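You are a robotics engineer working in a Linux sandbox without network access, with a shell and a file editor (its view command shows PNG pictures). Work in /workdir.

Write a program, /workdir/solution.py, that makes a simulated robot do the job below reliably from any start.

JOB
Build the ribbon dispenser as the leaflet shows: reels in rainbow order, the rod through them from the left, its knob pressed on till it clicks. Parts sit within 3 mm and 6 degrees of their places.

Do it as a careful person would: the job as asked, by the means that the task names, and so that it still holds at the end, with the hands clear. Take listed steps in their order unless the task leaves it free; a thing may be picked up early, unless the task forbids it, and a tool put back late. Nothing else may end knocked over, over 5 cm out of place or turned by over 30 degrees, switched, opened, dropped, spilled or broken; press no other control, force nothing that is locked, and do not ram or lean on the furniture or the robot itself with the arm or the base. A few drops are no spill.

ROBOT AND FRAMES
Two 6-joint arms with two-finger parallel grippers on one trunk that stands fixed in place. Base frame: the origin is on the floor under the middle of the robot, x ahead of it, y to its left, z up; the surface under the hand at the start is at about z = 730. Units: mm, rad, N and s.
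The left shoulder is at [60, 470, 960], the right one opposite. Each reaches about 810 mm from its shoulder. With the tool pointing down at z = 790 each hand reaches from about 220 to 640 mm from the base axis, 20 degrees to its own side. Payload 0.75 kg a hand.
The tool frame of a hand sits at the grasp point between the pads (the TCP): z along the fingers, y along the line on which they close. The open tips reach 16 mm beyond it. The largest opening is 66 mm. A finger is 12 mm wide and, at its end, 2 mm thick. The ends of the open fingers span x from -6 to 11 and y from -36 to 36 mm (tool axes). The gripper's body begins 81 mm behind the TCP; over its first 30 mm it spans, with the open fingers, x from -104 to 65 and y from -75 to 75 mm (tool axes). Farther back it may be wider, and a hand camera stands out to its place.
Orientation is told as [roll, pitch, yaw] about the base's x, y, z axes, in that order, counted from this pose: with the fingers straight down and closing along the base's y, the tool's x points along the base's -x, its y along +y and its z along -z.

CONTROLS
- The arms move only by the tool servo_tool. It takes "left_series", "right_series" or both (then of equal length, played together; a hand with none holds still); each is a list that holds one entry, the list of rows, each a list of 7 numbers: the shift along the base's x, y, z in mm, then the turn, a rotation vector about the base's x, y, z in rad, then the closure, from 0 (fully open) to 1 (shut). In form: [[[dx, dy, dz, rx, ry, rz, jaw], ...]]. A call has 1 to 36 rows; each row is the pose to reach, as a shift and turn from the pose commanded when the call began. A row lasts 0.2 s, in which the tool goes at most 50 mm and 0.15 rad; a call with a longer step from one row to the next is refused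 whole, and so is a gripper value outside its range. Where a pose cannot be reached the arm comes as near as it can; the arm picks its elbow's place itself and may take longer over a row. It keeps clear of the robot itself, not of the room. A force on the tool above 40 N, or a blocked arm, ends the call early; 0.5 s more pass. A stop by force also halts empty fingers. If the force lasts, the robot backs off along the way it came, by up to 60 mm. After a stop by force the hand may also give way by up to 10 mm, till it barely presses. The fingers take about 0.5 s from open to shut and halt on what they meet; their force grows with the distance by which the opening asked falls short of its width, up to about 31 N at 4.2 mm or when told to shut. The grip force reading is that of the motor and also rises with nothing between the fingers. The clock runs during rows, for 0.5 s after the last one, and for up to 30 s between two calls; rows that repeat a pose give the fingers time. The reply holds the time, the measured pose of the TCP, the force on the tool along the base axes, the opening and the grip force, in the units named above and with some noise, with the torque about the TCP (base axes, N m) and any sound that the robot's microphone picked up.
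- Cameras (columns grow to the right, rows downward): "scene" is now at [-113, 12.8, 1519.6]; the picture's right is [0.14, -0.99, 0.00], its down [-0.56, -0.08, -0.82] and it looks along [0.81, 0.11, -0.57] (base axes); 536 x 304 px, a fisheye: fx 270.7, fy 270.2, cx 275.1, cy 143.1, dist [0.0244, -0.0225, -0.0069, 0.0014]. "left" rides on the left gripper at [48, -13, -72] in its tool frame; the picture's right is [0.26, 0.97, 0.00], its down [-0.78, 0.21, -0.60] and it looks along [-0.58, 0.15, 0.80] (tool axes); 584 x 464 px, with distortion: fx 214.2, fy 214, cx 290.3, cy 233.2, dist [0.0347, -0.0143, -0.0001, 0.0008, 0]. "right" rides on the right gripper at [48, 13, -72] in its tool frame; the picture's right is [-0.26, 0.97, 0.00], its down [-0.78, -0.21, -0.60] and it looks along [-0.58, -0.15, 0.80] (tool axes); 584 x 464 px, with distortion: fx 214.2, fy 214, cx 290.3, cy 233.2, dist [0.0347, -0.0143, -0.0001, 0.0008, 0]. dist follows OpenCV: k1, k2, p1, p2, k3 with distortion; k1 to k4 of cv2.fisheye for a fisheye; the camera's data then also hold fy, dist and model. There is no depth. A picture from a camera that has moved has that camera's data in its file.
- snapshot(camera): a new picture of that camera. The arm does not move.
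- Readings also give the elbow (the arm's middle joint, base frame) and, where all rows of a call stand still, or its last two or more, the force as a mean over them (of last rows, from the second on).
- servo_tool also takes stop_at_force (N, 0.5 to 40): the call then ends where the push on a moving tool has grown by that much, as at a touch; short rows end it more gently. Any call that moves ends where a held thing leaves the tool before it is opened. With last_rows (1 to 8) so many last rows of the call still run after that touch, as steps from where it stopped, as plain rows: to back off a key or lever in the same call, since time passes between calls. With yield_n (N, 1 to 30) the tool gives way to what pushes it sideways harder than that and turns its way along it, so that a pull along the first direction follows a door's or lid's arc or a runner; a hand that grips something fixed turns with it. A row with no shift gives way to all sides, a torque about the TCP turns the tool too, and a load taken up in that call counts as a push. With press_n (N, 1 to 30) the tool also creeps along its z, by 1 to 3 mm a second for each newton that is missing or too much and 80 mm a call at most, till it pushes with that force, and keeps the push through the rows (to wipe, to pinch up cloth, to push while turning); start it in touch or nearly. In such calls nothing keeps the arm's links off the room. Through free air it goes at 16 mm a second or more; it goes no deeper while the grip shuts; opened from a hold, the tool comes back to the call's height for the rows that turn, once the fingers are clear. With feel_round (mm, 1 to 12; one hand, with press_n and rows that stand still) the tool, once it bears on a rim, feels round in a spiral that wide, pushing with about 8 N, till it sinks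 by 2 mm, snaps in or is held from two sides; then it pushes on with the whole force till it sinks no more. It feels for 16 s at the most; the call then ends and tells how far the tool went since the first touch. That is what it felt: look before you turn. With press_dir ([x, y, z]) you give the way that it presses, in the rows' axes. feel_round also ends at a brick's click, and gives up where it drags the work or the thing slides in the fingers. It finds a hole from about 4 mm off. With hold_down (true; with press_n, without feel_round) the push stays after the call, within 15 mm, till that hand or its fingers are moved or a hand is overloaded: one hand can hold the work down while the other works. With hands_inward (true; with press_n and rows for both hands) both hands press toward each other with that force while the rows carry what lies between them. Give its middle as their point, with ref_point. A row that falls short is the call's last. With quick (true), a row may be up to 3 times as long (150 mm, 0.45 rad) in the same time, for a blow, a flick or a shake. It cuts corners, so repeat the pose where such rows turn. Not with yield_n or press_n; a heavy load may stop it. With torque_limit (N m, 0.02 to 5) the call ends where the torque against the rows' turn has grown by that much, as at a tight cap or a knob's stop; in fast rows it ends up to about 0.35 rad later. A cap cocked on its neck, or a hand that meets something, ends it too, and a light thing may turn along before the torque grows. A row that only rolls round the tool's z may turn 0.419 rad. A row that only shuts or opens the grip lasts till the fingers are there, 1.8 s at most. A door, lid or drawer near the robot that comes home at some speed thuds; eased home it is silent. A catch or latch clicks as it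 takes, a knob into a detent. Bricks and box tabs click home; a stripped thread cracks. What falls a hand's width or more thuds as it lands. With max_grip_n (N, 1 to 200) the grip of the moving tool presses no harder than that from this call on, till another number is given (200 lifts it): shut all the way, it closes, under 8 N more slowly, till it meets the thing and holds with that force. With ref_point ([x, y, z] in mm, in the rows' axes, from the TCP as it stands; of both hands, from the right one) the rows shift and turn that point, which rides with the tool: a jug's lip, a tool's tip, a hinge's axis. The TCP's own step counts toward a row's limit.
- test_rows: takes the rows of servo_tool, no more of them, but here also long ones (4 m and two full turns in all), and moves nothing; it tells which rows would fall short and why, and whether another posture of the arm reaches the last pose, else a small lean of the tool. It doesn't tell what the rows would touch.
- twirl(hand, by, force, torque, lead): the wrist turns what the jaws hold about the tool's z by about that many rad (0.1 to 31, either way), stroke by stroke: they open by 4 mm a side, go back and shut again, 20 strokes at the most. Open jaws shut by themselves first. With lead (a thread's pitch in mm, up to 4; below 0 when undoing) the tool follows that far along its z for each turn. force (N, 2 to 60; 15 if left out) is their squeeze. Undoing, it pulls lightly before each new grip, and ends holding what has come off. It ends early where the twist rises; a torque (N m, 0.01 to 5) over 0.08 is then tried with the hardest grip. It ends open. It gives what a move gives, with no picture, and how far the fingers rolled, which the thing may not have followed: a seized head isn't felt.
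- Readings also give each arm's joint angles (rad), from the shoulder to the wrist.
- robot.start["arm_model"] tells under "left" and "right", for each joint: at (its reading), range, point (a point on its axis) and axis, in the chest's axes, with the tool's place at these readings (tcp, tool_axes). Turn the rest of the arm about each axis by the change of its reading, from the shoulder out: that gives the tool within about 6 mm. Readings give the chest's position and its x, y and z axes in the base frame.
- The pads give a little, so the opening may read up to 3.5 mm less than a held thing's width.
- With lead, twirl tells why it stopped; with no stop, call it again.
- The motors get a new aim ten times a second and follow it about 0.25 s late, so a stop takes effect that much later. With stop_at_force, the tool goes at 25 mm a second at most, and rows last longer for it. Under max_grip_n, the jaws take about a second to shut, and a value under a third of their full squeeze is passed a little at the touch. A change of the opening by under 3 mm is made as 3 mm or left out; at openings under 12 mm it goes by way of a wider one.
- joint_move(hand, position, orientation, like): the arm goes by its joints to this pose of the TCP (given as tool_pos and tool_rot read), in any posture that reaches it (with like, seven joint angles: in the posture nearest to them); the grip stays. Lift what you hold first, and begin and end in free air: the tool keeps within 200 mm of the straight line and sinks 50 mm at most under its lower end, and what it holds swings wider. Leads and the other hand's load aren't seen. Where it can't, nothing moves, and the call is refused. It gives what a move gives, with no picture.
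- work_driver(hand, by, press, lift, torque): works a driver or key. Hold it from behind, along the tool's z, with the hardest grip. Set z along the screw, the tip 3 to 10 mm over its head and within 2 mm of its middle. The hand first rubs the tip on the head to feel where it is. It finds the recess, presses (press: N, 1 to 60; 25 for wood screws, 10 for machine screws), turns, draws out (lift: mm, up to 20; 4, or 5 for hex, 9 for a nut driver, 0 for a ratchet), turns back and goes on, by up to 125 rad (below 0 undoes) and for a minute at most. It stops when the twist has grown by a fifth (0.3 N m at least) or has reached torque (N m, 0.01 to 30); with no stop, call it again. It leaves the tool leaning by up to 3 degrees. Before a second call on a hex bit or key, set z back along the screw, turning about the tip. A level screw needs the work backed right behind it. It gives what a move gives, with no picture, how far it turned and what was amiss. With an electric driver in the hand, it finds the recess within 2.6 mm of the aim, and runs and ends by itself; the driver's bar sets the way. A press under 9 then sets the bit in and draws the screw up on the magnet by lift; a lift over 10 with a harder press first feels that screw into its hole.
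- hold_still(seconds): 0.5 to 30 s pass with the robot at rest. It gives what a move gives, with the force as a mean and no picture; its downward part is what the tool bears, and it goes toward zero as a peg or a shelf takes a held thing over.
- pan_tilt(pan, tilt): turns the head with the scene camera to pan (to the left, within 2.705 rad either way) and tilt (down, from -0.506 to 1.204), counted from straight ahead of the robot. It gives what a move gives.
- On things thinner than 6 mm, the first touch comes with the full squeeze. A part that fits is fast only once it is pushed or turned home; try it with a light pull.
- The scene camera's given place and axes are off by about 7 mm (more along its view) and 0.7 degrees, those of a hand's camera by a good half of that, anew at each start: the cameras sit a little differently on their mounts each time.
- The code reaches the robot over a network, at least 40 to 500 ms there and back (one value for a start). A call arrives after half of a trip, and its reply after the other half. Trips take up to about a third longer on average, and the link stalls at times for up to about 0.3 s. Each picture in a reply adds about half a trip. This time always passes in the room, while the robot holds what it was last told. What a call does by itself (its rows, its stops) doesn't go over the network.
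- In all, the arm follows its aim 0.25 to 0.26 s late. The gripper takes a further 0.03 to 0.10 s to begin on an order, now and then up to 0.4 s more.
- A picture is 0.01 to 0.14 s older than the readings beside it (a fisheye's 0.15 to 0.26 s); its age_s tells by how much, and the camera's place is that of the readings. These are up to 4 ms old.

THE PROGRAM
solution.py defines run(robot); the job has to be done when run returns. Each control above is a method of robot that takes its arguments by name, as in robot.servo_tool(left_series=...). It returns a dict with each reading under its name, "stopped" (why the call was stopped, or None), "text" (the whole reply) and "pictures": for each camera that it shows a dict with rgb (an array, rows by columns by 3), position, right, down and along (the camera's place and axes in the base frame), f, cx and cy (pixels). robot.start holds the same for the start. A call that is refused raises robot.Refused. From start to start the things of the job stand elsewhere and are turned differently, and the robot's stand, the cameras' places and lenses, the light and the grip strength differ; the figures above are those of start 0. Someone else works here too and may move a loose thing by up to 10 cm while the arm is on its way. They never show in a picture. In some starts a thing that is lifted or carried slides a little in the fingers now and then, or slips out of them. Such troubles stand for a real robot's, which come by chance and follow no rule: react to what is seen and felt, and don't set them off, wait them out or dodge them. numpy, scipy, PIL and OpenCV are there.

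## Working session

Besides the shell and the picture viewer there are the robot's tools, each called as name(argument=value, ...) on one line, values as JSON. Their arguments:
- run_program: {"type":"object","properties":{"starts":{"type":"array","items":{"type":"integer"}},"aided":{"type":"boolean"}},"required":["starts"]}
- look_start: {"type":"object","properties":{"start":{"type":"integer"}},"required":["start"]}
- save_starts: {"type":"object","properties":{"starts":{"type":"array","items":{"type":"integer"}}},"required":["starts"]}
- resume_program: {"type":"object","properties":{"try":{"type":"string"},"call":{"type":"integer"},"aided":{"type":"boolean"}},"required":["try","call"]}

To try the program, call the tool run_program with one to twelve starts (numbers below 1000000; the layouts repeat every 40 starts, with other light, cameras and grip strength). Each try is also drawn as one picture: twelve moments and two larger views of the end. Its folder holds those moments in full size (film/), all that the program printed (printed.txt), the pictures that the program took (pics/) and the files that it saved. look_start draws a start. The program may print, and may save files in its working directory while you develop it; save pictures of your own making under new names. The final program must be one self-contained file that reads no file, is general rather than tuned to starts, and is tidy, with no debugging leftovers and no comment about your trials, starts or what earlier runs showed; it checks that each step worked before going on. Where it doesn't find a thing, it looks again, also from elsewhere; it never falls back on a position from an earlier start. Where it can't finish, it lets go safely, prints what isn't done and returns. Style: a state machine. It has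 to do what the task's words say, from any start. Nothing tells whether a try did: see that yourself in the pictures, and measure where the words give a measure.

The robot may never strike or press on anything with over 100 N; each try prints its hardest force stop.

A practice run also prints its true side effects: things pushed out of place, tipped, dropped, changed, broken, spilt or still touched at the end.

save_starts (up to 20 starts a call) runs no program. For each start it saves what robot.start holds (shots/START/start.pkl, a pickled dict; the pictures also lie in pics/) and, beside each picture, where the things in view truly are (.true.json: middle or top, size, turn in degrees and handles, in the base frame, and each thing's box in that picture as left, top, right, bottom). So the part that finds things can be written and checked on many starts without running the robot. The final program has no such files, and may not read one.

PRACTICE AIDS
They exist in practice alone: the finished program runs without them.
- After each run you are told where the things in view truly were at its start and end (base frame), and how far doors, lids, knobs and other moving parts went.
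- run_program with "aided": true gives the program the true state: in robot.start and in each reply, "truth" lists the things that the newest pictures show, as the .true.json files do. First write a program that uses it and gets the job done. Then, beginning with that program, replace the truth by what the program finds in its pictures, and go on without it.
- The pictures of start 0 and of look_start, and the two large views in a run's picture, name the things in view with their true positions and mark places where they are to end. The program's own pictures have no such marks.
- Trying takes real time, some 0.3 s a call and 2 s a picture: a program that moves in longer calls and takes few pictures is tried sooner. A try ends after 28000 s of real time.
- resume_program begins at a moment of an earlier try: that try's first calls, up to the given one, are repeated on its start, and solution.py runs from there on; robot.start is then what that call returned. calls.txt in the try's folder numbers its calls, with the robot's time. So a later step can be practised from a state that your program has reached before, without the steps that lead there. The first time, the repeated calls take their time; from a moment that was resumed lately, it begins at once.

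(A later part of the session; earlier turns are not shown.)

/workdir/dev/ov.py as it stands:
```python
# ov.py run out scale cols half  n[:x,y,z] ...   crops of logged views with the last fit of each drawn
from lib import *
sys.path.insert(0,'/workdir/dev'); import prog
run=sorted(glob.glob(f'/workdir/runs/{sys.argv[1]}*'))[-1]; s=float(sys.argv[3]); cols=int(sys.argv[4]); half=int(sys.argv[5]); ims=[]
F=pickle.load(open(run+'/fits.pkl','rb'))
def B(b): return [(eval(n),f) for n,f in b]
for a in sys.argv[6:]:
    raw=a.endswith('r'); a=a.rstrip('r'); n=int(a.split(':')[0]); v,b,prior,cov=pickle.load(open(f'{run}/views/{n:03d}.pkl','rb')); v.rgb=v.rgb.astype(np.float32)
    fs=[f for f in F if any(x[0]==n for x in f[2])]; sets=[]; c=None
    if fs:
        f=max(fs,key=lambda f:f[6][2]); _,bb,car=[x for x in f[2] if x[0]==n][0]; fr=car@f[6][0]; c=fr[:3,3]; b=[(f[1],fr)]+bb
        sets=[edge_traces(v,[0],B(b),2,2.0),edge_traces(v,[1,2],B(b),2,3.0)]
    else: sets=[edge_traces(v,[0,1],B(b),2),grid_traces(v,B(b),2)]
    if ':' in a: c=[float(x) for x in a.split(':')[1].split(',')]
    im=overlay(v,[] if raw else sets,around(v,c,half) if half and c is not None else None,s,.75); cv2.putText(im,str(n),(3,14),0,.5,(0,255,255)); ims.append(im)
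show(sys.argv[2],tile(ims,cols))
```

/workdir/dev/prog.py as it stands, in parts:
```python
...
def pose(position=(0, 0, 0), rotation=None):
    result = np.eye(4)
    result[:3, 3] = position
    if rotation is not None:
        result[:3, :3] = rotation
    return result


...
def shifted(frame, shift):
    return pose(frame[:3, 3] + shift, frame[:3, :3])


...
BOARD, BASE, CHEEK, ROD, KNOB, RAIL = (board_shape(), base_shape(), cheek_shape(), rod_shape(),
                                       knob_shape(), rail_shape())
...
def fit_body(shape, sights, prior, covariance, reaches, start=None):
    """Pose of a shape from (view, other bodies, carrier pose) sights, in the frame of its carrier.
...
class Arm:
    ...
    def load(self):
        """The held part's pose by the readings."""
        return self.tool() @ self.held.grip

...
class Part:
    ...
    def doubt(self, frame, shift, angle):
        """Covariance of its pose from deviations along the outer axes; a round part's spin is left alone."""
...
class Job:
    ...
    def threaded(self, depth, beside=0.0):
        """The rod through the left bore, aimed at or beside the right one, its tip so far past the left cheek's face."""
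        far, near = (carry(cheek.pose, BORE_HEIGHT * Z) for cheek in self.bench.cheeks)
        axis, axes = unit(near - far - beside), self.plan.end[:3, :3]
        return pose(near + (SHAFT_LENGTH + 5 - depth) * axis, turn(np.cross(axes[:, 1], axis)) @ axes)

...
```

```bash
cd /workdir/dev; export OMP_NUM_THREADS=1 OPENBLAS_NUM_THREADS=1; python3 ov.py 040_start41 a1 3.2 2 70 267:0,90,43r 267:0,90,43; python3 ov.py 040_start42 a2 3.2 2 70 297:0,90,43r 297:0,90,43;  python3 ov.py 040_start42 a3 3.2 2 70 375:0,90,43r 375:0,90,43; python3 - <<'E'
import cv2,numpy as np
cv2.imwrite('/workdir/v/a.png',np.hstack([np.vstack([cv2.imread(f'/workdir/v/a{i}.png') for i in (1,2,3)])]))
E
awk '$1>=298 && $1<=377' ../runs/040_start42/trace.txt | grep -e STATE -e spot -e PRINT -e force -e inspect -e 'fit ROD' | sed 's/ sd \[.*//' | awk '{k=$1" "$3; c[k]++; if (c[k]<3) print}' | cut -c1-120 | tail -50
```

```text
298  762 STATE find rod
302  782     fit ROD 2 0.21 [ 0.2 -0.   0.2  0.3  0.  -0.4]
302  782     fit ROD 2 0.21 [ 0.2 -0.   0.1  0.4  0.  -0.3]
302  782 spot rod False 1 False False
304  788     fit ROD 10 0.44 [ 0.8  1.9  0.   1.  -0.   0.1]
304  788     fit ROD 11 0.44 [ 0.5  2.1 -0.1  1.  -0.   0.3]
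304  788 spot rod True 1 [ 0.4  6.9 42. ] [-0.  1.  0.]
311  808     fit ROD 5 0.06 [-0.5  1.3 -0.1  0.3  0.5  3.7]
311  808     fit ROD 18 0.15 [-2.6  0.3 -0.1 -0.9  0.5  1. ]
311  808 spot rod True 4 [ 0.7  7.5 42.2] [0. 1. 0.]
311  808 STATE prepare rod
311  808 STATE take rod
316  836     fit ROD 22 0.50 [ 0.5 -0.8 -0.6 -2.4  0.  -0.3]
316  836 spot rod True 1 [ 0.8  6.8 45. ] [ 0.  1. -0.]
316  836     fit ROD 19 0.44 [-0.   0.5 -0.1 -0.7  0.  -0.2]
318  839     fit ROD 21 0.41 [-0.1  0.1 -0.1 -0.5  0.   0.2]
320  841     fit ROD 15 0.45 [-0.1 -0.6 -0.1 -0.2  0.  -0. ]
320  841 STATE push_rod rod
321  845 STATE release rod
324  851 STATE check rod
325  851     fit ROD 18 0.38 [ 0.3  0.7 -0.9 -0.2  0.  -0.2]
325  851 inspect rod True [ 0.3  0.7 -0.9]
325  851 STATE choose rod
325  851 STATE inspect rod
334  881 inspect cheek True [-0.4  0.1  0.2]
334  881 inspect cheek True [ 0.4  0.2 -0.2]
334  881     fit ROD 40 0.60 [-0.6  0.1 -0.8  0.4  0.   0.8]
334  881 STATE choose rod
334  881 STATE prepare knob
336  890 spot knob True 1 [-128.5 -240.3   11. ] [0. 1. 0.]
341  898 STATE review_grip knob
342  898 STATE offer_knob knob
344  904 STATE back_rod knob
347  918     fit ROD 17 0.38 [-0.2  1.1 -0.1  0.  -0.   0. ]
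354  927 STATE set_knob knob
356  929     fit ROD 15 0.48 [-0.  -0.6 -0.   0.  -0.  -0. ]
361  939 STATE press_knob knob
362  941 force 6.0 [array([ -0.1, 116.8,  51.2]), array([  -2.3, -103. ,   53.6])]
363  943 force 11.0 [array([ -1.5, 102.4,  65.9]), array([ -4.4, -95.5,  55.5])]
364  945 PRINT the knob has not clicked
364  945 STATE recover knob
366  949 STATE withdraw knob
367  952 STATE review_grip knob
368  952 STATE offer_knob knob
372  967 STATE back_rod knob
375  981     fit ROD 12 0.24 [ 0.  -0.1 -0.   0.  -0.   0. ]
375  981 PRINT the rod's head is not where it was
375  981 STATE recover knob
377  985 STATE withdraw knob
```

View /workdir/v/a.png

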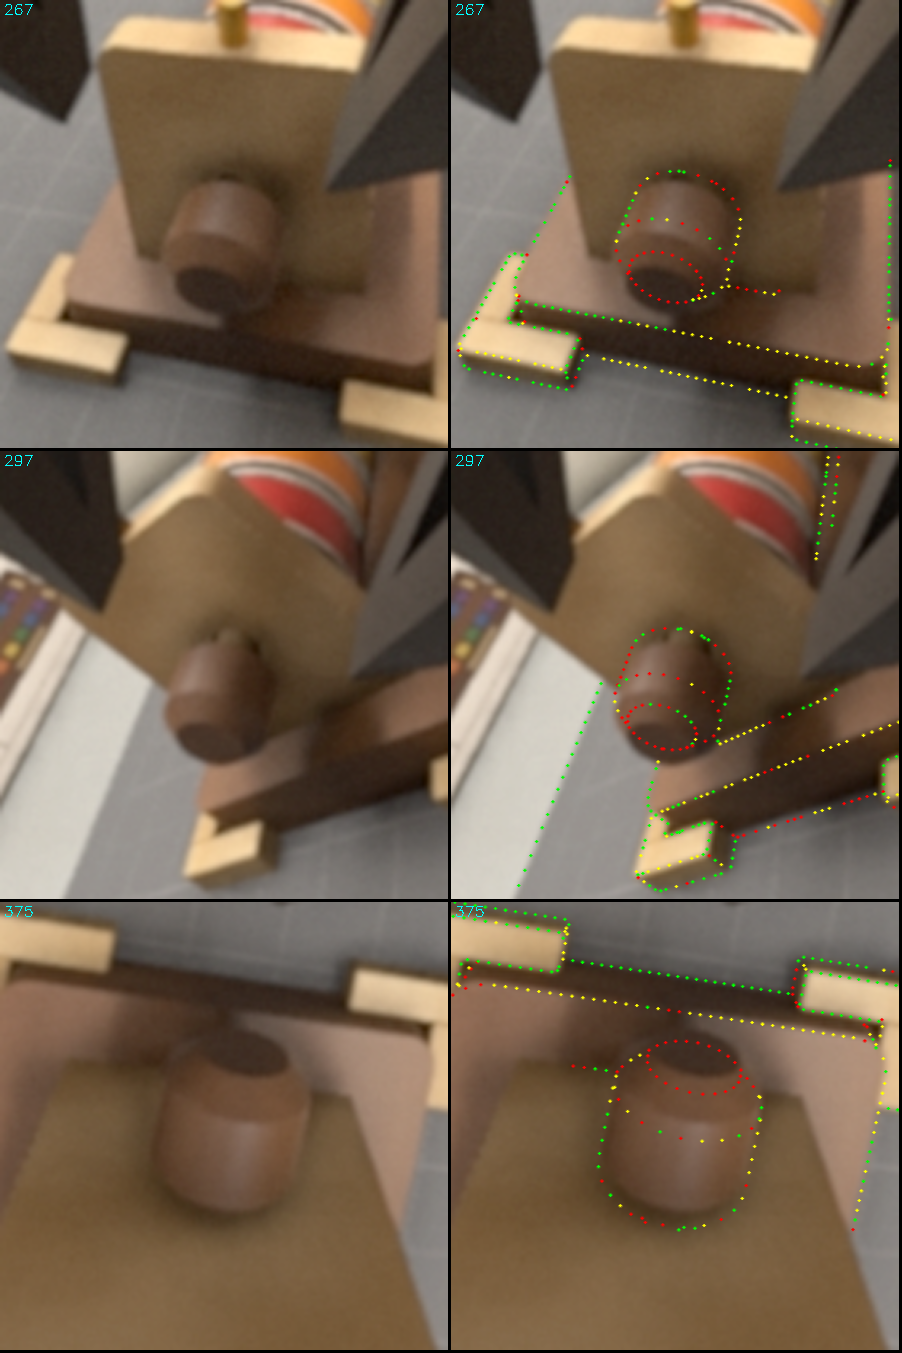

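```bash
cd /workdir/dev; export OMP_NUM_THREADS=1 OPENBLAS_NUM_THREADS=1; cat t51.py | head -20; python3 t51.py 040 037 | cut -c1-220;  awk '$1>=344 && $1<=364' ../runs/040_start42/trace.txt | grep -v -e colour -e ' fit ' | cut -c1-150
```

```text
import glob,re,sys,numpy as np
for d in sorted(sum((glob.glob('/workdir/runs/'+a+'*') for a in sys.argv[1:]),[])):
    try: T=open(d+'/trace.txt').read().split('\n')
    except Exception: continue
    on=False; o=''
    for l in T:
        w=l.split()
        if len(w)<3: continue
        if w[2]=='STATE':
            if on: o+=' => '+w[3][:7]+' |'
            on=w[3]=='press_knob'; first=None
        elif on and w[2]=='force':
            a=[float(x) for x in re.findall(r'-?\d+\.?\d*',l.split('[array',1)[1])]
            if first is None: first=a
            o+=' L%.0f,%.0f,%.0f R%.0f'%(a[0]-first[0],a[1]-first[1],a[2]-first[2],a[4]-first[4]) if a is not first else ' 1st'
            o+=';'
        elif on and w[2]=='SOUND': o+=' SNAP'
        elif on and w[2]=='STOPPED': o+=' STOP-'+w[7][1]
    if o: print(d.split('/')[-1],o)
037_start13  1st; L2,-0,2 R0; SNAP L3,-1,1 R1; => centre_ |
037_start14  1st; SNAP L0,0,-0 R2; => centre_ |
037_start24  1st; SNAP L-1,-1,0 R0; => centre_ |
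037_start26  1st; L-0,-0,1 R1; L1,-1,2 R1; SNAP L1,-2,4 R0; => centre_ |
037_start28  1st; L-0,0,-0 R-0; L-1,-0,-0 R-1; SNAP L-1,-0,-0 R1; => centre_ |
037_start29  1st; L1,0,1 R-0; L1,0,1 R1; L-0,0,0 R1; SNAP L0,-0,0 R2; => centre_ |
037_start31  1st; L1,0,-0 R-0; L1,0,0 R-0; L1,-1,1 R-0; SNAP L5,-2,5 R-0; => centre_ |
037_start32  1st; L0,0,-0 R0; L0,0,0 R0; L-0,0,0 R1; SNAP L-1,-1,1 R6; => centre_ |
037_start33  1st; L0,-0,0 R0; L1,0,1 R0; L1,-1,2 R0; STOP-l STOP-l SNAP => centre_ |
037_start34  1st; L-0,0,0 R-0; L-0,-0,0 R0; SNAP L1,-0,1 R1; => centre_ |
037_start35  1st; SNAP L-0,0,-0 R1; => centre_ |
037_start36  1st; SNAP L-1,0,0 R1; => centre_ |
040_start37  1st; L-0,-0,1 R0; SNAP L-1,-0,-1 R1; => centre_ |
040_start40  1st; L-1,-1,1 R-0; L1,-2,2 R0; L3,-3,5 R-0; L1,-4,3 R1; STOP-l SNAP => centre_ |
040_start41  1st; L-1,0,-0 R0; L-0,0,-0 R1; SNAP L0,-0,2 R1; => centre_ |
040_start42  1st; L-1,-14,15 R8; => recover | 1st; L-0,0,-0 R0; L-1,-0,-1 R0; SNAP L-2,-2,0 R-0; => centre_ |
040_start43  1st; L1,-0,0 R-0; L-1,-1,0 R1; SNAP L2,-2,2 R1; => centre_ |
040_start44  1st; L-1,-1,0 R0; L1,-2,1 R-0; L1,-2,0 R-0; SNAP L1,-2,1 R1; => centre_ |
040_start45  1st; L0,1,-0 R-0; L0,1,-0 R0; L0,1,-0 R1; L-0,1,-0 R2; STOP-r STOP-r SNAP => centre_ |
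040_start46  1st; L-0,-0,0 R0; SNAP L0,-1,1 R0; => centre_ |
040_start47  1st; SNAP L-0,-1,0 R1; => centre_ |
040_start51  1st; L-0,0,-0 R0; SNAP L1,-0,0 R1; => centre_ |
040_start55  1st; L0,-0,1 R-0; SNAP L-0,-1,1 R1; => centre_ |
344  904   cam 1.24 0/1 [-0.2 -0.7  0.5 -0.  -0.2  0. ] s1 0.4s
344  904 STATE back_rod knob
344  904 plan left 1.7 take [ 2. -6. -7.] cam [-2. -8.  6.] leave [ 2. -6. -7.] cam [-2. -8.  6.] [-0.2 82.7 43.8] tcp [ 0.  34.3  7.2] 0.0s
346  918   move l 55 at [ -0.3 140.1  57.4] err [ 1.7 -1.9  6.7 -0.8 -0.4  0.1] F [0 0 3]
347  918   cam 1.17 0/1 [-0.8 -0.  -0.7  0.  -0.1 -0. ] s1 0.1s
348  920   move l 5 at [ -0.5 125.   50. ] err [ 1.5  1.8 -0.7 -0.5 -0.1  0.4] F [-5  5  2]
349  921   move l 1 at [ -1.  124.5  50.1] err [ 1.   1.2 -0.7 -0.1  0.4  0.1] F [-3  2  0]
350  922   move l 1 at [ -1.2 124.6  49. ] err [ 0.9  1.3 -1.8  0.1  0.2  0.2] F [ 4 -5 -4]
351  922   cam 1.14 0/1 [-0.5 -0.1 -0.2  0.  -0.1  0. ] s0 0.1s
352  925   move l 4 at [ -2.1 117.4  49.3] err [-0.1  0.4 -1.4 -0.1  0.2  0. ] F [-5  4  1]
353  926   move l 1 at [ -1.3 117.2  50.5] err [ 0.7  0.2 -0.2  0.   0.1  0.1] F [ 6 -4 -3]
354  927   move l 1 at [ -2.5 118.5  47.9] err [-0.5  1.5 -2.9  0.   0.   0. ] F [ 6 -5 -4]
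354  927 STATE set_knob knob
355  929   move r 7 at [  -1.5 -126.8   52.6] err [-0.2 -0.9 -0.4  0.1  0.1  0.1] F [-3 -1  3]
356  929   cam 1.23 0/1 [-0.2 -0.2  0.1 -0.  -0.1 -0. ] s0 0.1s
357  932   move r 4 at [  -1.5 -115.7   51.9] err [-0.5 -0.7 -1.1  0.1 -0.1  0.3] F [-3 -1  2]
357  932     aim short 0.7 beside 1.3 trim [ 0.3  0.   0.7 -0.   0.  -0.2]
358  933   move r 4 at [  -1.3 -115.3   51.6] err [-0.5 -0.3 -2.1 -0.1  0.2 -0.3] F [-3 -1  1]
358  933     aim short 0.3 beside 1.4 trim [ 0.4  0.   1.5  0.  -0.1  0.1]
359  935   move r 4 at [  -0.2 -114.9   54.7] err [ 0.4  0.1  0.1 -0.  -0.1 -0. ] F [1 1 1]
359  935     aim short -0.1 beside 1.9 trim [-0.1  0.   0.5  0.   0.   0.1]
360  937   move r 4 at [  -0.7 -114.7   52.7] err [ 0.5  0.3 -0.8 -0.1 -0.  -0.3] F [-4  0  1]
360  937     aim short -0.3 beside 0.5 trim [-0.4  0.   0.7  0.1  0.   0.2]
361  939   move r 4 at [  -2.  -103.8   53.5] err [-0.6 -0.3 -0.2 -0.1  0.4 -0.2] F [-4 -2  1]
361  939     aim short 0.3 beside 1.1 trim [ 0.2  0.   0.4  0.1 -0.2  0.2]
361  939 STATE press_knob knob
362  941 force 6.0 [array([ -0.1, 116.8,  51.2]), array([  -2.3, -103. ,   53.6])]
363  943 force 11.0 [array([ -1.5, 102.4,  65.9]), array([ -4.4, -95.5,  55.5])]
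364  945 PRINT the knob has not clicked
364  945 STATE recover knob
```

```bash
cd /workdir/dev; export OMP_NUM_THREADS=1 OPENBLAS_NUM_THREADS=1; cat > t66.py <<'E'
import sys,glob,pickle,os,numpy as np,time
os.chdir('/tmp'); sys.path.insert(0,'/workdir/dev')
import prog as P, harness as H
from prog import *
np.set_printoptions(precision=1,suppress=True)
def B(b): return [(eval(n),f) for n,f in b if n!='ROD']
for d in sorted(glob.glob('/workdir/runs/'+sys.argv[1]+'*')):
    for ck in sorted(glob.glob(d+'/ck/*_back_rod.pkl'))[:4]:
        job,st,n=H.U(open(ck,'rb')).load(); b=job.bench; rod=b.rod
        V=sorted(int(os.path.basename(f)[:-4]) for f in glob.glob(d+'/views/*')); ns=[n,min(k for k in V if k>n)]
        S=[]
        for k in ns:
            v,bod,_,_=pickle.load(open(f'{d}/views/{k:03d}.pkl','rb')); v.rgb=v.rgb.astype(np.float32); S.append((v,B(bod),np.eye(4)))
        bel=job.threaded(job.threaded(0)[1,3]-rod.pose[1,3]); o=''
        for s in (S[:1],S[1:],S):
            fits=[fit_body(ROD,s,fr,rod.doubt(fr,(.7,2,.5),(.2,.2,.3)),(7,4,2)) for fr in [shifted(bel,a*Y) for a in (0,3,-3,6,10,15)]]
            f=max(fits,key=lambda f:f[2]); o+=' | y %.1f (%.1f) %2.0f/%.2f'%(f[0][1,3],f[1][1,1]**.5,f[2],f[3])
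        print(d[-7:],n,'was %.1f'%bel[1,3],o)
E
python3 t66.py 040; grep -h -B3 "inspect knob False" ../runs/040_start40/trace.txt | cut -c1-140
```

```text
start37 267 was 82.1  | y 83.1 (0.3) 13/0.53 | y 83.2 (0.3) 24/0.49 | y 83.2 (0.2) 36/0.52
start40 290 was 84.6  | y 84.5 (0.3) 11/0.41 | y 85.2 (0.4) 13/0.27 | y 84.8 (0.2) 23/0.33
start41 405 was 82.4  | y 83.3 (0.3) 11/0.46 | y 83.8 (0.3) 21/0.44 | y 83.6 (0.2) 33/0.47
start42 344 was 82.9  | y 82.7 (0.3) 13/0.45 | y 84.0 (0.3) 17/0.38 | y 83.8 (0.2) 28/0.39
start42 372 was 82.2  | y 83.0 (0.3) 13/0.46 | y 84.5 (0.3) 20/0.42 | y 84.5 (0.2) 29/0.40
start42 383 was 82.2  | y 83.0 (0.3) 11/0.40 | y 84.5 (0.3) 20/0.42 | y 84.4 (0.2) 29/0.41
start42 423 was 82.2  | y 83.0 (0.3) 12/0.42 | y 84.7 (0.3) 19/0.41 | y 84.6 (0.2) 28/0.40
start43 274 was 83.5  | y 84.4 (0.3) 11/0.47 | y 84.7 (0.3) 25/0.53 | y 84.6 (0.2) 36/0.54
start44 272 was 82.9  | y 83.6 (0.3) 12/0.47 | y 83.9 (0.3) 26/0.54 | y 83.8 (0.2) 37/0.52
start45 271 was 82.9  | y 84.4 (0.4)  8/0.34 | y 83.9 (0.3) 24/0.52 | y 83.8 (0.2) 34/0.50
start46 299 was 83.9  | y 84.0 (0.3)  9/0.40 | y 85.0 (0.4) 21/0.44 | y 84.7 (0.2) 31/0.43
start47 289 was 82.1  | y 83.2 (0.3) 12/0.47 | y 83.1 (0.3) 26/0.56 | y 83.1 (0.2) 38/0.55
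start51 284 was 83.0  | y 83.2 (0.3) 10/0.35 | y 84.2 (0.3) 30/0.61 | y 84.2 (0.2) 40/0.54
start55 266 was 83.1  | y 84.8 (0.4) 10/0.35 | y 84.1 (0.3) 23/0.50 | y 84.2 (0.2) 32/0.45
338  831 inspect rod True [-0.8  1.8 -0.8]
338  831     fit KNOB 16 0.31 [ 0.4 -0.7  0.2 -0.1 -0.   0.3] sd [0.9 0.4 1.1 1.8 0.  1.8]
338  831 PRINT the knob is not seen to sit as it should
338  831 inspect knob False [0. 0. 0.]
```

```bash
cd /workdir; wc -l src/*; cat src/h_job.py
```

```text
    98 src/a_geometry.py
   184 src/b_model.py
   295 src/c_vision.py
   170 src/d_search.py
   344 src/e_arm.py
   212 src/f_parts.py
   285 src/g_bench.py
   544 src/h_job.py
  2132 total


# ---------------------------------------------------------------- the job

SURVEY_VIEWS = ((0.0, 0.6, 270), (1.3, 0.6, 210), (0.0, 1.0, 240), (-1.2, 0.5, 200), (-2.2, 0.35, 190), (0.3, 0.25, 200))
HEAD_POSES = ((0.0, 0.75), (0.3, 0.65), (-0.3, 0.65), (0.0, 1.0))
FRONT = np.array([-110.0, 0, 0])
REGRASP_COST = 1.5
MOST_SETBACKS, MOST_MISSES = 10, 3
KNOB_FORCES, STEADY_FORCE = (6, 11, 16, 21, 25, 29, 33, 37, 41), 16


def camera_toward_robot(tool):
    """A preference for poses whose camera sees the work from the front."""
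    return 0.5 * (1 + tool[0, 0])


def camera_at_left(tool):
    return 0.5 * (1 - tool[1, 0])


def offsets_round(step, way):
    """Shifts to try across a way: none at first, then a ring of them."""
    first = unit(np.cross(way, X))
    angles = np.array([0, 3, 1.5, 4.5, 0.75, 3.75, 2.25, 5.25]) * np.pi / 3
    ring = step * (np.outer(np.cos(angles), first) + np.outer(np.sin(angles), np.cross(way, first)))
    return np.vstack([np.zeros((2, 3)), ring])


class Task:
    """A line of the leaflet: a part, its place on the base, and the state that puts it there."""

    def __init__(self, part, place, state, arms, grasps=None, **manner):
        self.part, self.place, self.state, self.arms = part, pose(place), state, arms
        self.grasps, self.manner = grasps or part.kind.grasps, {"preference": camera_toward_robot, **manner}
        self.done, self.setbacks, self.takes = False, 0, 0


class Job:
    """The state machine: each state does one thing, checks it, and returns the next state."""

    def __init__(self, robot):
        self.robot = robot
        self.bench = Bench(robot)
        self.head_poses = list(HEAD_POSES)
        self.scene = robot.start["pictures"]["scene"]
        self.tasks, self.inspected, self.misses = [], True, 0
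        self.task = self.part = self.plan = self.arm = self.delivery = self.clear = None

    def run(self, state=None):
        state = state or self.find_kit
        while state:
            state = self.step(state)

    def step(self, state):
        try:
            return state()
        except (Interrupted, self.robot.Refused, np.linalg.LinAlgError) as trouble:
            print(trouble)
            if state == self.finish:
                return self.report
            if self.task is None:
                return self.turn_head
            self.task.setbacks += 1
            return self.recover if self.task.setbacks <= 2 * MOST_SETBACKS else self.finish

    # ------------------------------------------------------------ getting to know the table

    def find_kit(self):
        board, match = find_board(View(self.scene), self.bench.resting())
        if match < 0.45:
            return self.turn_head
        for arm in self.bench.arms:
            arm.place_board(board)
        return self.survey

    def turn_head(self):
        if not self.head_poses:
            print("the kit is not to be made out")
            return self.finish
        pan, tilt = self.head_poses.pop(0)
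        self.robot.pan_tilt(pan=pan, tilt=tilt)
        self.robot.hold_still(seconds=0.5)
        self.scene = self.robot.snapshot(camera="scene")["pictures"]["scene"]
        return self.find_kit

    def survey(self):
        """Calibrates each arm with views of the kit, in which it also tells the reels apart and looks for the rail."""
        bench, views = self.bench, []
        for arm in (bench.right, bench.left):
            target = np.clip(carry(arm.root, (400, -arm.side * 290, 0)), (-70, -220, 0), (30, 260, 0))
            seen = []
            for heading, tilt, distance in SURVEY_VIEWS:
                bench.travel(arm, bench.viewpoint(arm, target, distance, -arm.side * heading, tilt))
                seen += [view for view in [bench.look(arm)] if view.located]
            if len(seen) < 3:
                raise Interrupted(f"the {arm.name} camera does not make out the kit")
            views += seen
        bench.refine_base(views)
        bench.sort_reels(views)
        if not bench.spot(bench.rail, views):
            bench.search(bench.rail, FRONT)
        self.tasks = self.leaflet()
        return self.choose

    def leaflet(self):
        bench = self.bench
        cheeks = [Task(cheek, (0, side * CHEEK_Y, CHEEK_SEAT), self.seat_cheek, bench.arms, FACE_GRASPS)
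                  for cheek, side in zip(bench.cheeks, SIGNS)]
        reels = [Task(reel, (0, (2.5 - i) * POCKET_PITCH, REEL_REST), self.lay_reel, bench.arms, heights=(0, 2, 4, 6, 8))
                 for i, reel in enumerate(bench.reels)]
        return cheeks + reels + [
            Task(bench.rod, (0, ROD_END, ROD_HEIGHT), self.thread_rod, [bench.left], preference=camera_at_left,
                 lead=np.outer(np.linspace(0, SHAFT_LENGTH + 13, 4), Y)),
            Task(bench.knob, (0, -ROD_END, ROD_HEIGHT), self.offer_knob, [bench.right], END_GRASPS, preference=None),
            Task(bench.rail, (0, 0, CHEEK_SEAT + CHEEK_TOP + 5), self.fit_rail, bench.arms)]

    def choose(self):
        """Picks the leaflet's next line. The work so far is inspected before each new kind of part, and at the end."""
        task = next((task for task in self.tasks if not task.done), None)
        if not self.inspected and (task is None or task.part.kind is not self.part.kind):
            return self.inspect
        if task is None or max(task.setbacks, task.takes) > MOST_SETBACKS:
            return self.finish
        self.task, self.part = task, task.part
        return self.find if self.part.pose is None or task.setbacks else self.prepare

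    def inspect(self):
        """Measures the parts that were placed. One that is off is done again, unless a later one locks it in."""
        bench = self.bench
        ends = (-85, 0, 85) if bench.right in bench.working else (85, 0, -85)
        views = list(bench.views([((0, y, 55), 170, 0, 0.5) for y in ends]))
        bench.refine_base(views)
        locked = [part for holder, parts in ((bench.rod, bench.cheeks + bench.reels), (bench.knob, [bench.rod]))
                  if holder.pose is not None and bench.on_axis(holder, holder.pose) for part in parts]
        for task in self.tasks:
            if task.done and not self.seen_in_place(task, views) and task.part not in locked:
                task.done = False
                task.setbacks += 1
        self.inspected = True
        return self.choose

    def in_place(self, task):
        shift, angle = misfit(task.part, task.part.pose, self.bench.base @ task.place)
        return shift <= 2.5 and angle <= 5 and (task.part is not self.bench.knob or self.clicked())

    def seen_in_place(self, task, views):
        part = task.part
        part.pose = pose((self.bench.base @ task.place)[:3, 3], part.pose[:3, :3])
        there = self.bench.refit(part, views, (1.5, 1.5, 1.5), (2, 2, 2)) and self.in_place(task)
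        if not there:
            print(f"the {part.name} is not seen to sit as it should")
        return there

    # ------------------------------------------------------------ fetching a part

    def find(self):
        """Searches for the part, beginning where it was last seen."""
        part = self.part
        likely = [frame for frame in [part.pose, self.bench.base @ self.task.place, *part.stands] if frame is not None]
        if self.bench.search(part, FRONT if part.pose is None else part.middle(), likely):
            return self.prepare
        print(f"the {part.name} is nowhere to be seen")
        return self.finish

    def stations(self, places, heights=(0,)):
        obstacles = self.bench.obstacles(self.part)
        return [Station(self.part, place, obstacles, self.task.manner["preference"], heights) for place in places]

    def target(self):
        return Station(self.part, self.bench.base @ self.task.place, self.bench.obstacles(self.part), **self.task.manner)

    def route(self, source, rests):
        """The first carry on the cheapest way to the part's place, straight or by a rest, and the state that ends it."""
        task, target = self.task, self.target()
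        plan, delivery = plan_carry(source, target, task.arms, task.grasps), task.state
        bound = plan.cost - REGRASP_COST
        for rest in rests if bound > 1 else []:
            second = plan_carry(rest, target, task.arms, task.grasps, bound)
            first = plan_carry(source, rest, self.bench.arms, self.part.kind.grasps, bound - second.cost)
            if first.arm is not None:
                plan, delivery, bound = first, self.set_down, first.cost + second.cost - 0.3
        return plan, delivery

    def prepare(self):
        """Plans the next carry. A part that lies awkwardly is first laid down in a handier way."""
        bench, task, part = self.bench, self.task, self.part
        task.done = self.in_place(task)
        if task.done:
            return self.choose
        source, = self.stations([part.pose])
        rests = self.stations([] if bench.on_axis(part, part.pose) else bench.free_places(part))
        self.plan, self.delivery = self.route(source, rests)
        for rest in self.stations(bench.turned_places(part, part.pose) if self.plan.arm is None else []):
            first = plan_carry(source, rest, bench.arms, part.kind.grasps)
            if first.arm is not None and self.route(rest, rests)[0].arm is not None:
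                self.plan, self.delivery = first, self.set_down
                break
        if self.plan.arm is None:
            raise Interrupted(f"no grasp is found for the {part.name}")
        self.arm, self.inspected, self.misses = self.plan.arm, False, 0
        task.takes += 1
        return self.take

    def take(self):
        """Shuts a hand on the part, after seeing it from above and again between the fingers."""
        bench, arm, part, grasp = self.bench, self.arm, self.part, self.plan.grasp
        part.pose, arm.opening = self.plan.start, grasp.opening
        bench.travel(arm, part.pose @ grasp.pose @ pose(-50 * Z))
        if not bench.unmoved(part, bench.look(arm)):
            raise Interrupted(f"the {part.name} is not where it was")
        bench.reach(arm, part.pose @ grasp.pose, 1.5)
        if not bench.refit(part, [bench.look(arm)], (1, 1, 0.3), least=POOR_SHARE):
            raise Interrupted(f"the {part.name} is not between the fingers")
        arm.set_opening(0)
        if not -2.8 < arm.width - grasp.width < 1.5:
            raise Interrupted(f"the fingers missed the {part.name}")
        bench.note_grip(part, grasp, bench.look(arm, free=False))
        if bench.on_axis(part, part.pose):
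            self.clear = shifted(arm.load(), 20 * arm.side * Y)
            return self.push_rod if part is bench.rod else self.centre_rod if self.clicked() else self.withdraw
        self.clear = shifted(arm.load(), 35 * Z)
        arm.move(arm.holding(self.clear), pace=8, free=False)
        return self.review_grip

    def review_grip(self):
        """Keeps to the plan if the part sits in the fingers as it was meant to; else finds where it can still go."""
        bench, arm, part = self.bench, self.arm, self.part
        seen = bench.watch_grip(bench.look(arm))
        hopeless, stuck = not seen or self.task.setbacks > MOST_SETBACKS, self.misses >= MOST_MISSES
        if hopeless or stuck or self.plan.upset_by(part.grip):
            places = bench.free_places(part) + bench.turned_places(part, arm.load())
            choices = [(self.set_down, rest) for rest in self.stations(places, (0, 2.5, 5))]
            if self.delivery != self.set_down and not hopeless:
                choices.insert(len(choices) if stuck else 0, (self.task.state, self.target()))
            grip = inverse(part.grip)
            for self.delivery, station in choices:
                end = station.best(station.options(arm, grip), grip, part.grasp)[1]
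                if end is not None:
                    self.plan.end, self.plan.grip = end, part.grip
                    break
            else:
                print(f"no place is found to set the {part.name} down")
                return self.finish
        return self.delivery

    def approach(self, offset):
        """Carries the part to an offset from its end pose and looks again at it and the base; gives that pose."""
        bench, arm, base = self.bench, self.arm, self.bench.base
        self.clear = shifted(self.plan.end, offset)
        bench.travel(arm, arm.holding(self.clear))
        view = bench.look(arm)
        if self.delivery != self.set_down:
            bench.refine_base([view])
            self.plan.end = bench.base @ inverse(base) @ self.plan.end
        self.confirm_grip(view)
        return self.plan.end

    def confirm_grip(self, view):
        seen = self.bench.watch_grip(view) or self.delivery == self.set_down
        if not seen or self.plan.upset_by(self.part.grip):
            raise Interrupted(f"the {self.part.name} has slid in the fingers")

    def release(self):
        bench, arm, part = self.bench, self.arm, self.part
        bench.unload()
        part.pose, part.grip, arm.held = self.plan.end, None, None
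        arm.set_opening(part.grasp.opening)
        arm.move(arm.tool() @ pose(-50 * Z), pace=8, free=False)
        return self.check

    def check(self):
        """Sees whether the part has stayed where it was left."""
        bench, task, part = self.bench, self.task, self.part
        views = [bench.look(self.arm)]
        if self.delivery == self.set_down:
            if not bench.refit(part, views, (1.5, 1.5, 1.5), (2, 2, 2)):
                raise Interrupted(f"the {part.name} is not where it was set down")
            return self.choose
        task.done = self.seen_in_place(task, views)
        if not task.done:
            raise Interrupted(f"the {part.name} has to be done again")
        return self.choose

    # ------------------------------------------------------------ putting each kind of part in its place

    def set_down(self):
        arm, end = self.arm, self.approach(25 * Z)
        self.bench.reach(arm, arm.holding(shifted(end, 4 * Z)), 1.5)
        self.bench.seen_load(arm)
        arm.press(end[:3, 3], (arm.holding(end), -Z, 4))
        return self.release

    def seat_cheek(self):
        """Dips a corner of the tab into the slot, slides it against two walls, and rights the cheek going down."""
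        bench, arm, end = self.bench, self.arm, self.approach(30 * Z)
        sides = np.array([1, np.sign(end[1, 3]), 1])
        top = shifted(end, TAB_DEPTH * Z)
        corner = top[:3, 3] - sides * (18, 5, 0)

        def stage(shift, inward, backward, force=(0, 0, 0), rows=0):
            leaning = turned_about(top, corner, np.radians([inward * sides[1], -backward, 0]))
            return arm.holding(shifted(leaning, sides * shift)), sides * force, rows

        arm.move(stage((3, 2, 5), 6, 6)[0], pace=5)
        bench.seen_load(arm)
        bench.reach(arm, stage((3, 2, 2.5), 6, 6)[0], 1.2, 4)
        arm.press(corner, stage((3, 2, -1), 6, 6, (0, 0, -1.5), 3), stage((3, -1, -1.5), 6, 6, (0, -3, -1.5), 5),
                  stage((3, 0, -3), 4, 6, (0, -1, -1), 3), stage((-1, 0, -3), 1, 6, (-1.5, 0, -1), 5),
                  stage((-1, 0, -6), 0, 3, (-1.5, 0, -2), 3), stage((0, 0, -TAB_DEPTH), 0, 0, (0, 0, -3), 5))
        if bench.seen_load(arm, free=False)[2, 3] > end[2, 3] + 2.5:
            raise Interrupted("the cheek has not gone into its slot")
        return self.release

    def lay_reel(self):
        bench, arm, end = self.bench, self.arm, self.approach(32 * Z)
        bench.reach(arm, arm.holding(pose(np.r_[end[:2, 3], REEL_REST + 16.5], end[:3, :3])), 1.0, 6)
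        arm.move(arm.holding(end), pace=4, free=False)
        if bench.seen_load(arm, free=False)[2, 3] > max(end[2, 3], REEL_REST + 5) + 3:
            raise Interrupted(f"the {self.part.name} has not gone into its pocket")
        return self.release

    def threaded(self, depth, beside=0.0):
        """The rod through the left bore, aimed at or beside the right one, its tip so far past the left cheek's face."""
        far, near = (carry(cheek.pose, BORE_HEIGHT * Z) for cheek in self.bench.cheeks)
        axis, axes = unit(near - far - beside), self.plan.end[:3, :3]
        return pose(near + (SHAFT_LENGTH + 5 - depth) * axis, turn(np.cross(axes[:, 1], axis)) @ axes)

    def depth(self):
        return self.threaded(0)[1, 3] - self.arm.load()[1, 3]

    def thread_rod(self):
        self.approach((SHAFT_LENGTH + 13) * Y)
        return self.push_rod

    def enter(self, aim, mouths, depth, in_sight=True):
        """Tries poses at an opening's mouth in turn, till a light push takes the held part in to a depth."""
        for mouth in mouths:
            for _ in range(4):
                short, beside = aim.go(shifted(mouth, -9 * aim.way), shifted(mouth, -3.5 * aim.way))
                if beside < 0.8:
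                    break
            more = np.clip(short, 0, 4)
            if aim.go(shifted(mouth, (depth + more) * aim.way))[0] - more < 2.3:
                return
            aim.go(shifted(mouth, -9 * aim.way))
            view = self.bench.look(self.arm, free=in_sight)
            if in_sight:
                self.confirm_grip(view)
        raise Interrupted(f"the {self.part.name} does not go in")

    def push_rod(self):
        """Finds the left bore with the tip, pushes the rod through the reels, and finds the right bore."""
        aim = Aim(self.arm, -Y, -SHAFT_LENGTH * Y)
        home = SHAFT_LENGTH + CHEEK_Y + 5.6 - ROD_END
        if self.depth() < 6:
            self.enter(aim, [shifted(self.threaded(0), shift) for shift in offsets_round(1.5, Y)], 10)
        for depth in np.linspace(25, 2 * CHEEK_Y - 15, 8):
            if depth > self.depth() and aim.go(self.threaded(depth))[0] > 6:
                raise Interrupted("the rod has met a reel")
        if self.depth() < 2 * CHEEK_Y + 6:
            self.enter(aim, [self.threaded(2 * CHEEK_Y, shift) for shift in offsets_round(2.2, Y)], 10, in_sight=False)
        for _ in range(3):
            more = home - self.depth()
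            if abs(more) > 0.7 and aim.go(self.threaded(home + np.clip(more / 4, -2, 2)))[0] > 6:
                raise Interrupted("the rod has not gone through the right cheek")
        return self.release

    def measure_rod(self, view):
        """Fits the rod as it lies in the bores; tells whether it is seen."""
        rod = self.bench.rod
        rod.pose = self.threaded(self.threaded(0)[1, 3] - rod.pose[1, 3])
        return self.bench.refit(rod, [view], (0.7, 2, 0.5), (0.2, 0.2, 0.3))

    def offer_knob(self):
        self.approach((0, -30, 28))
        return self.back_rod

    def back_rod(self):
        """Sets the left hand's shut fingertips behind the rod's head, where that is to end."""
        bench, arm, rod = self.bench, self.bench.left, self.bench.rod
        station = Station(rod, pose(carry(bench.base, (0, ROD_END, ROD_HEIGHT))), bench.obstacles(rod))
        plan = plan_carry(station, station, [arm], BACKING_POSES)
        if plan.arm is None:
            raise Interrupted("the rod's head cannot be reached")
        home, arm.opening = plan.end @ plan.grasp.pose, 0
        bench.travel(arm, shifted(home, 25 * Y))
        if not self.measure_rod(bench.look(arm)):
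            raise Interrupted("the rod's head is not where it was")
        proud = max(rod.pose[1, 3] - plan.end[1, 3], 0)
        bench.reach(arm, shifted(home, (5 + proud) * Y), 1.0, 6)
        bench.look(arm)
        bench.reach(arm, home, 0.8, 3)
        rod.pose = shifted(rod.pose, -proud * Y)
        return self.set_knob

    def set_knob(self):
        """Feels the knob onto the rod's tip."""
        bench, arm, axes = self.bench, self.arm, self.plan.end[:3, :3]
        self.clear = pose(carry(bench.rod.pose, -(SHAFT_LENGTH + 15) * Y), axes)
        bench.left.heard = bench.right.heard = ""
        bench.reach(arm, arm.holding(self.clear), 1.5, 6)
        view = bench.look(arm)
        self.confirm_grip(view)
        self.measure_rod(view)
        tip = pose(carry(bench.rod.pose, -SHAFT_LENGTH * Y), axes)
        self.enter(Aim(arm, Y, np.zeros(3)), [shifted(tip, shift) for shift in offsets_round(1.5, Y)], 8)
        return self.press_knob

    def press_knob(self):
        """Both hands push along the rod, harder each time, till the knob clicks.

        What the arms cannot keep up is given as a short push on top of a steady one."""
        bench = self.bench
        homes = {arm: arm.tool() for arm in bench.arms}
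        for force in KNOB_FORCES:
            given = {arm: (arm.tool() - home)[1, 3] for arm, home in homes.items()}
            if self.clicked() or given[bench.right] - given[bench.left] > 9:
                break
            steady = min(force, STEADY_FORCE)
            stages = ((steady, 4), (force, 1), (force, 1), (steady, 1))
            with contextlib.suppress(Halted):
                drive({arm: arm.pressing(arm.tool()[:3, 3], [
                    (shifted(home, given[arm] * Y), push * np.array([0, -arm.side, -0.08]), rows) for push, rows in stages])
                    for arm, home in homes.items()})
        bench.unload()
        if not self.clicked():
            raise Interrupted("the knob has not clicked")
        return self.centre_rod

    def clicked(self):
        return any(sound in arm.heard for sound in ("snap", "click") for arm in self.bench.arms)

    def centre_rod(self):
        """Takes the left hand away and, by the knob, shifts the rod to the middle of its play."""
        bench, arm = self.bench, self.arm
        if bench.left in bench.working:
            bench.left.move(shifted(bench.left.tool(), 20 * Y), pace=6, free=False)
            bench.park(bench.left)
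        bench.seen_load(arm, free=False)
        start = arm.tool()
        for _ in range(4):
            more = self.plan.end[1, 3] - arm.load()[1, 3]
            if abs(more) > 0.7:
                arm.move(shifted(start, ((arm.tool() - start)[1, 3] + more) * Y), pace=3, free=False)
                bench.unload()
        bench.rod.pose = shifted(bench.rod.pose, (arm.load()[1, 3] + 2 * ROD_END - bench.rod.pose[1, 3]) * Y)
        return self.release

    def pegs(self):
        """The pegs' tips, the one under the hand's camera first."""
        tips = [carry(cheek.pose, PEG_TIP * Z) for cheek in self.bench.cheeks]
        return np.array(sorted(tips, key=lambda tip: -tip @ self.arm.tool()[:3, 0]))

    def over_pegs(self, index, heights, beside=0.0):
        """The rail with its holes so high over the pegs' tips, and one of them right over its peg."""
        mouths, axes = self.pegs() + np.outer(heights, Z), self.plan.end[:3, :3]
        way = unit(mouths[1] - mouths[0])
        tilt = turn(np.cross(axes[:, 1], way) * np.sign(axes[:, 1] @ way))
        return pose(mouths[index] + beside + (1 - 2 * index) * CHEEK_Y * way + 5 * tilt[:, 2], tilt @ axes)

    def hook(self, index, high, low, sunk):
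        """Lowers the rail by stages, and aims it anew each time, till one of its holes is seen to be on its peg."""
        bench, arm = self.bench, self.arm
        hole = carry(inverse(self.over_pegs(index, (0, 0))), self.pegs()[index])
        aim = Aim(arm, -Z, hole)
        for beside in offsets_round(1.0, Z):
            for _ in range(4):
                if aim.go(self.over_pegs(index, high, beside), self.over_pegs(index, low, beside))[1] < 0.8:
                    break
            view = bench.look(arm)
            if not bench.watch_grip(view):
                break
            for cheek in bench.cheeks:
                bench.watch_lean(cheek, view)
            aim.go(self.over_pegs(index, low, beside), self.over_pegs(index, sunk, beside))
            x, y, z = carry(bench.seen_load(arm, free=False), hole) - self.pegs()[index]
            if z < -1.8 and np.hypot(x, y) < 8:
                return
        raise Interrupted("the rail does not go onto a peg")

    def fit_rail(self):
        """Sets the lower end of the tilted rail on its peg."""
        self.approach(25 * Z)
        self.hook(0, (8, 16), (3, 11), (-5, 3))
        return self.level_rail

    def level_rail(self):
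        """Sets the other end on its peg, and presses the rail down onto the cheeks."""
        arm, end = self.arm, self.plan.end
        self.hook(1, (-4, 6), (-5, 3), (-7, -5))
        arm.press(end[:3, 3], (arm.holding(end), -3 * Z, 5))
        shift, angle = misfit(self.part, self.bench.seen_load(arm, free=False), end)
        if shift > 3 or angle > 2:
            raise Interrupted("the rail has not gone onto both pegs")
        return self.release

    # ------------------------------------------------------------ trouble, and the end

    def recover(self):
        """Backs the empty hands out, and goes on according to whether the part is still held."""
        bench = self.bench
        for arm in bench.working:
            if arm.held is not None and not arm.grips():
                arm.held.pose, arm.held.grip, arm.held = arm.load(), None, None
        bench.unload()
        for arm in bench.working:
            if arm.held is None and bench.room(arm, arm.angles) < 20:
                if arm.opening > 0 or arm is self.arm:
                    arm.set_opening(max(arm.opening, min(arm.width + 14, FULL_OPENING)))
                arm.move(arm.tool() @ pose(-40 * Z), pace=8, free=False)
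        if self.part.grip is not None:
            return self.centre_rod if self.part is bench.knob and self.clicked() else self.withdraw
        return self.choose if self.task.done or self.task.setbacks > MOST_SETBACKS else self.find

    def withdraw(self):
        """Draws the held part back the way it went in."""
        bench, arm, part = self.bench, self.arm, self.part
        self.misses += 1
        if part is bench.rod and bench.on_axis(part, arm.load()):
            aim = Aim(arm, Y, -SHAFT_LENGTH * Y)
            for depth in np.linspace(self.depth(), -16, int(self.depth() / 20) + 3)[1:]:
                aim.go(self.threaded(depth))
        else:
            arm.move(arm.holding(self.clear), pace=6, free=False)
        return self.review_grip

    def finish(self):
        """Lets go of what is still held and puts the hands away."""
        for arm in list(self.bench.working):
            if arm.held is not None:
                arm.held.grip, arm.held = None, None
                arm.set_opening(min(arm.width + 14, FULL_OPENING))
                arm.move(arm.tool() @ pose(-40 * Z), pace=8, free=False)
            self.bench.park(arm)
        return self.report

    def report(self):
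        missing = [task.part.name for task in self.tasks if not task.done] if self.tasks else ["the whole dispenser"]
        print("not done: " + ", ".join(missing) if missing else "the dispenser is built")


def run(robot):
    Job(robot).run()
```

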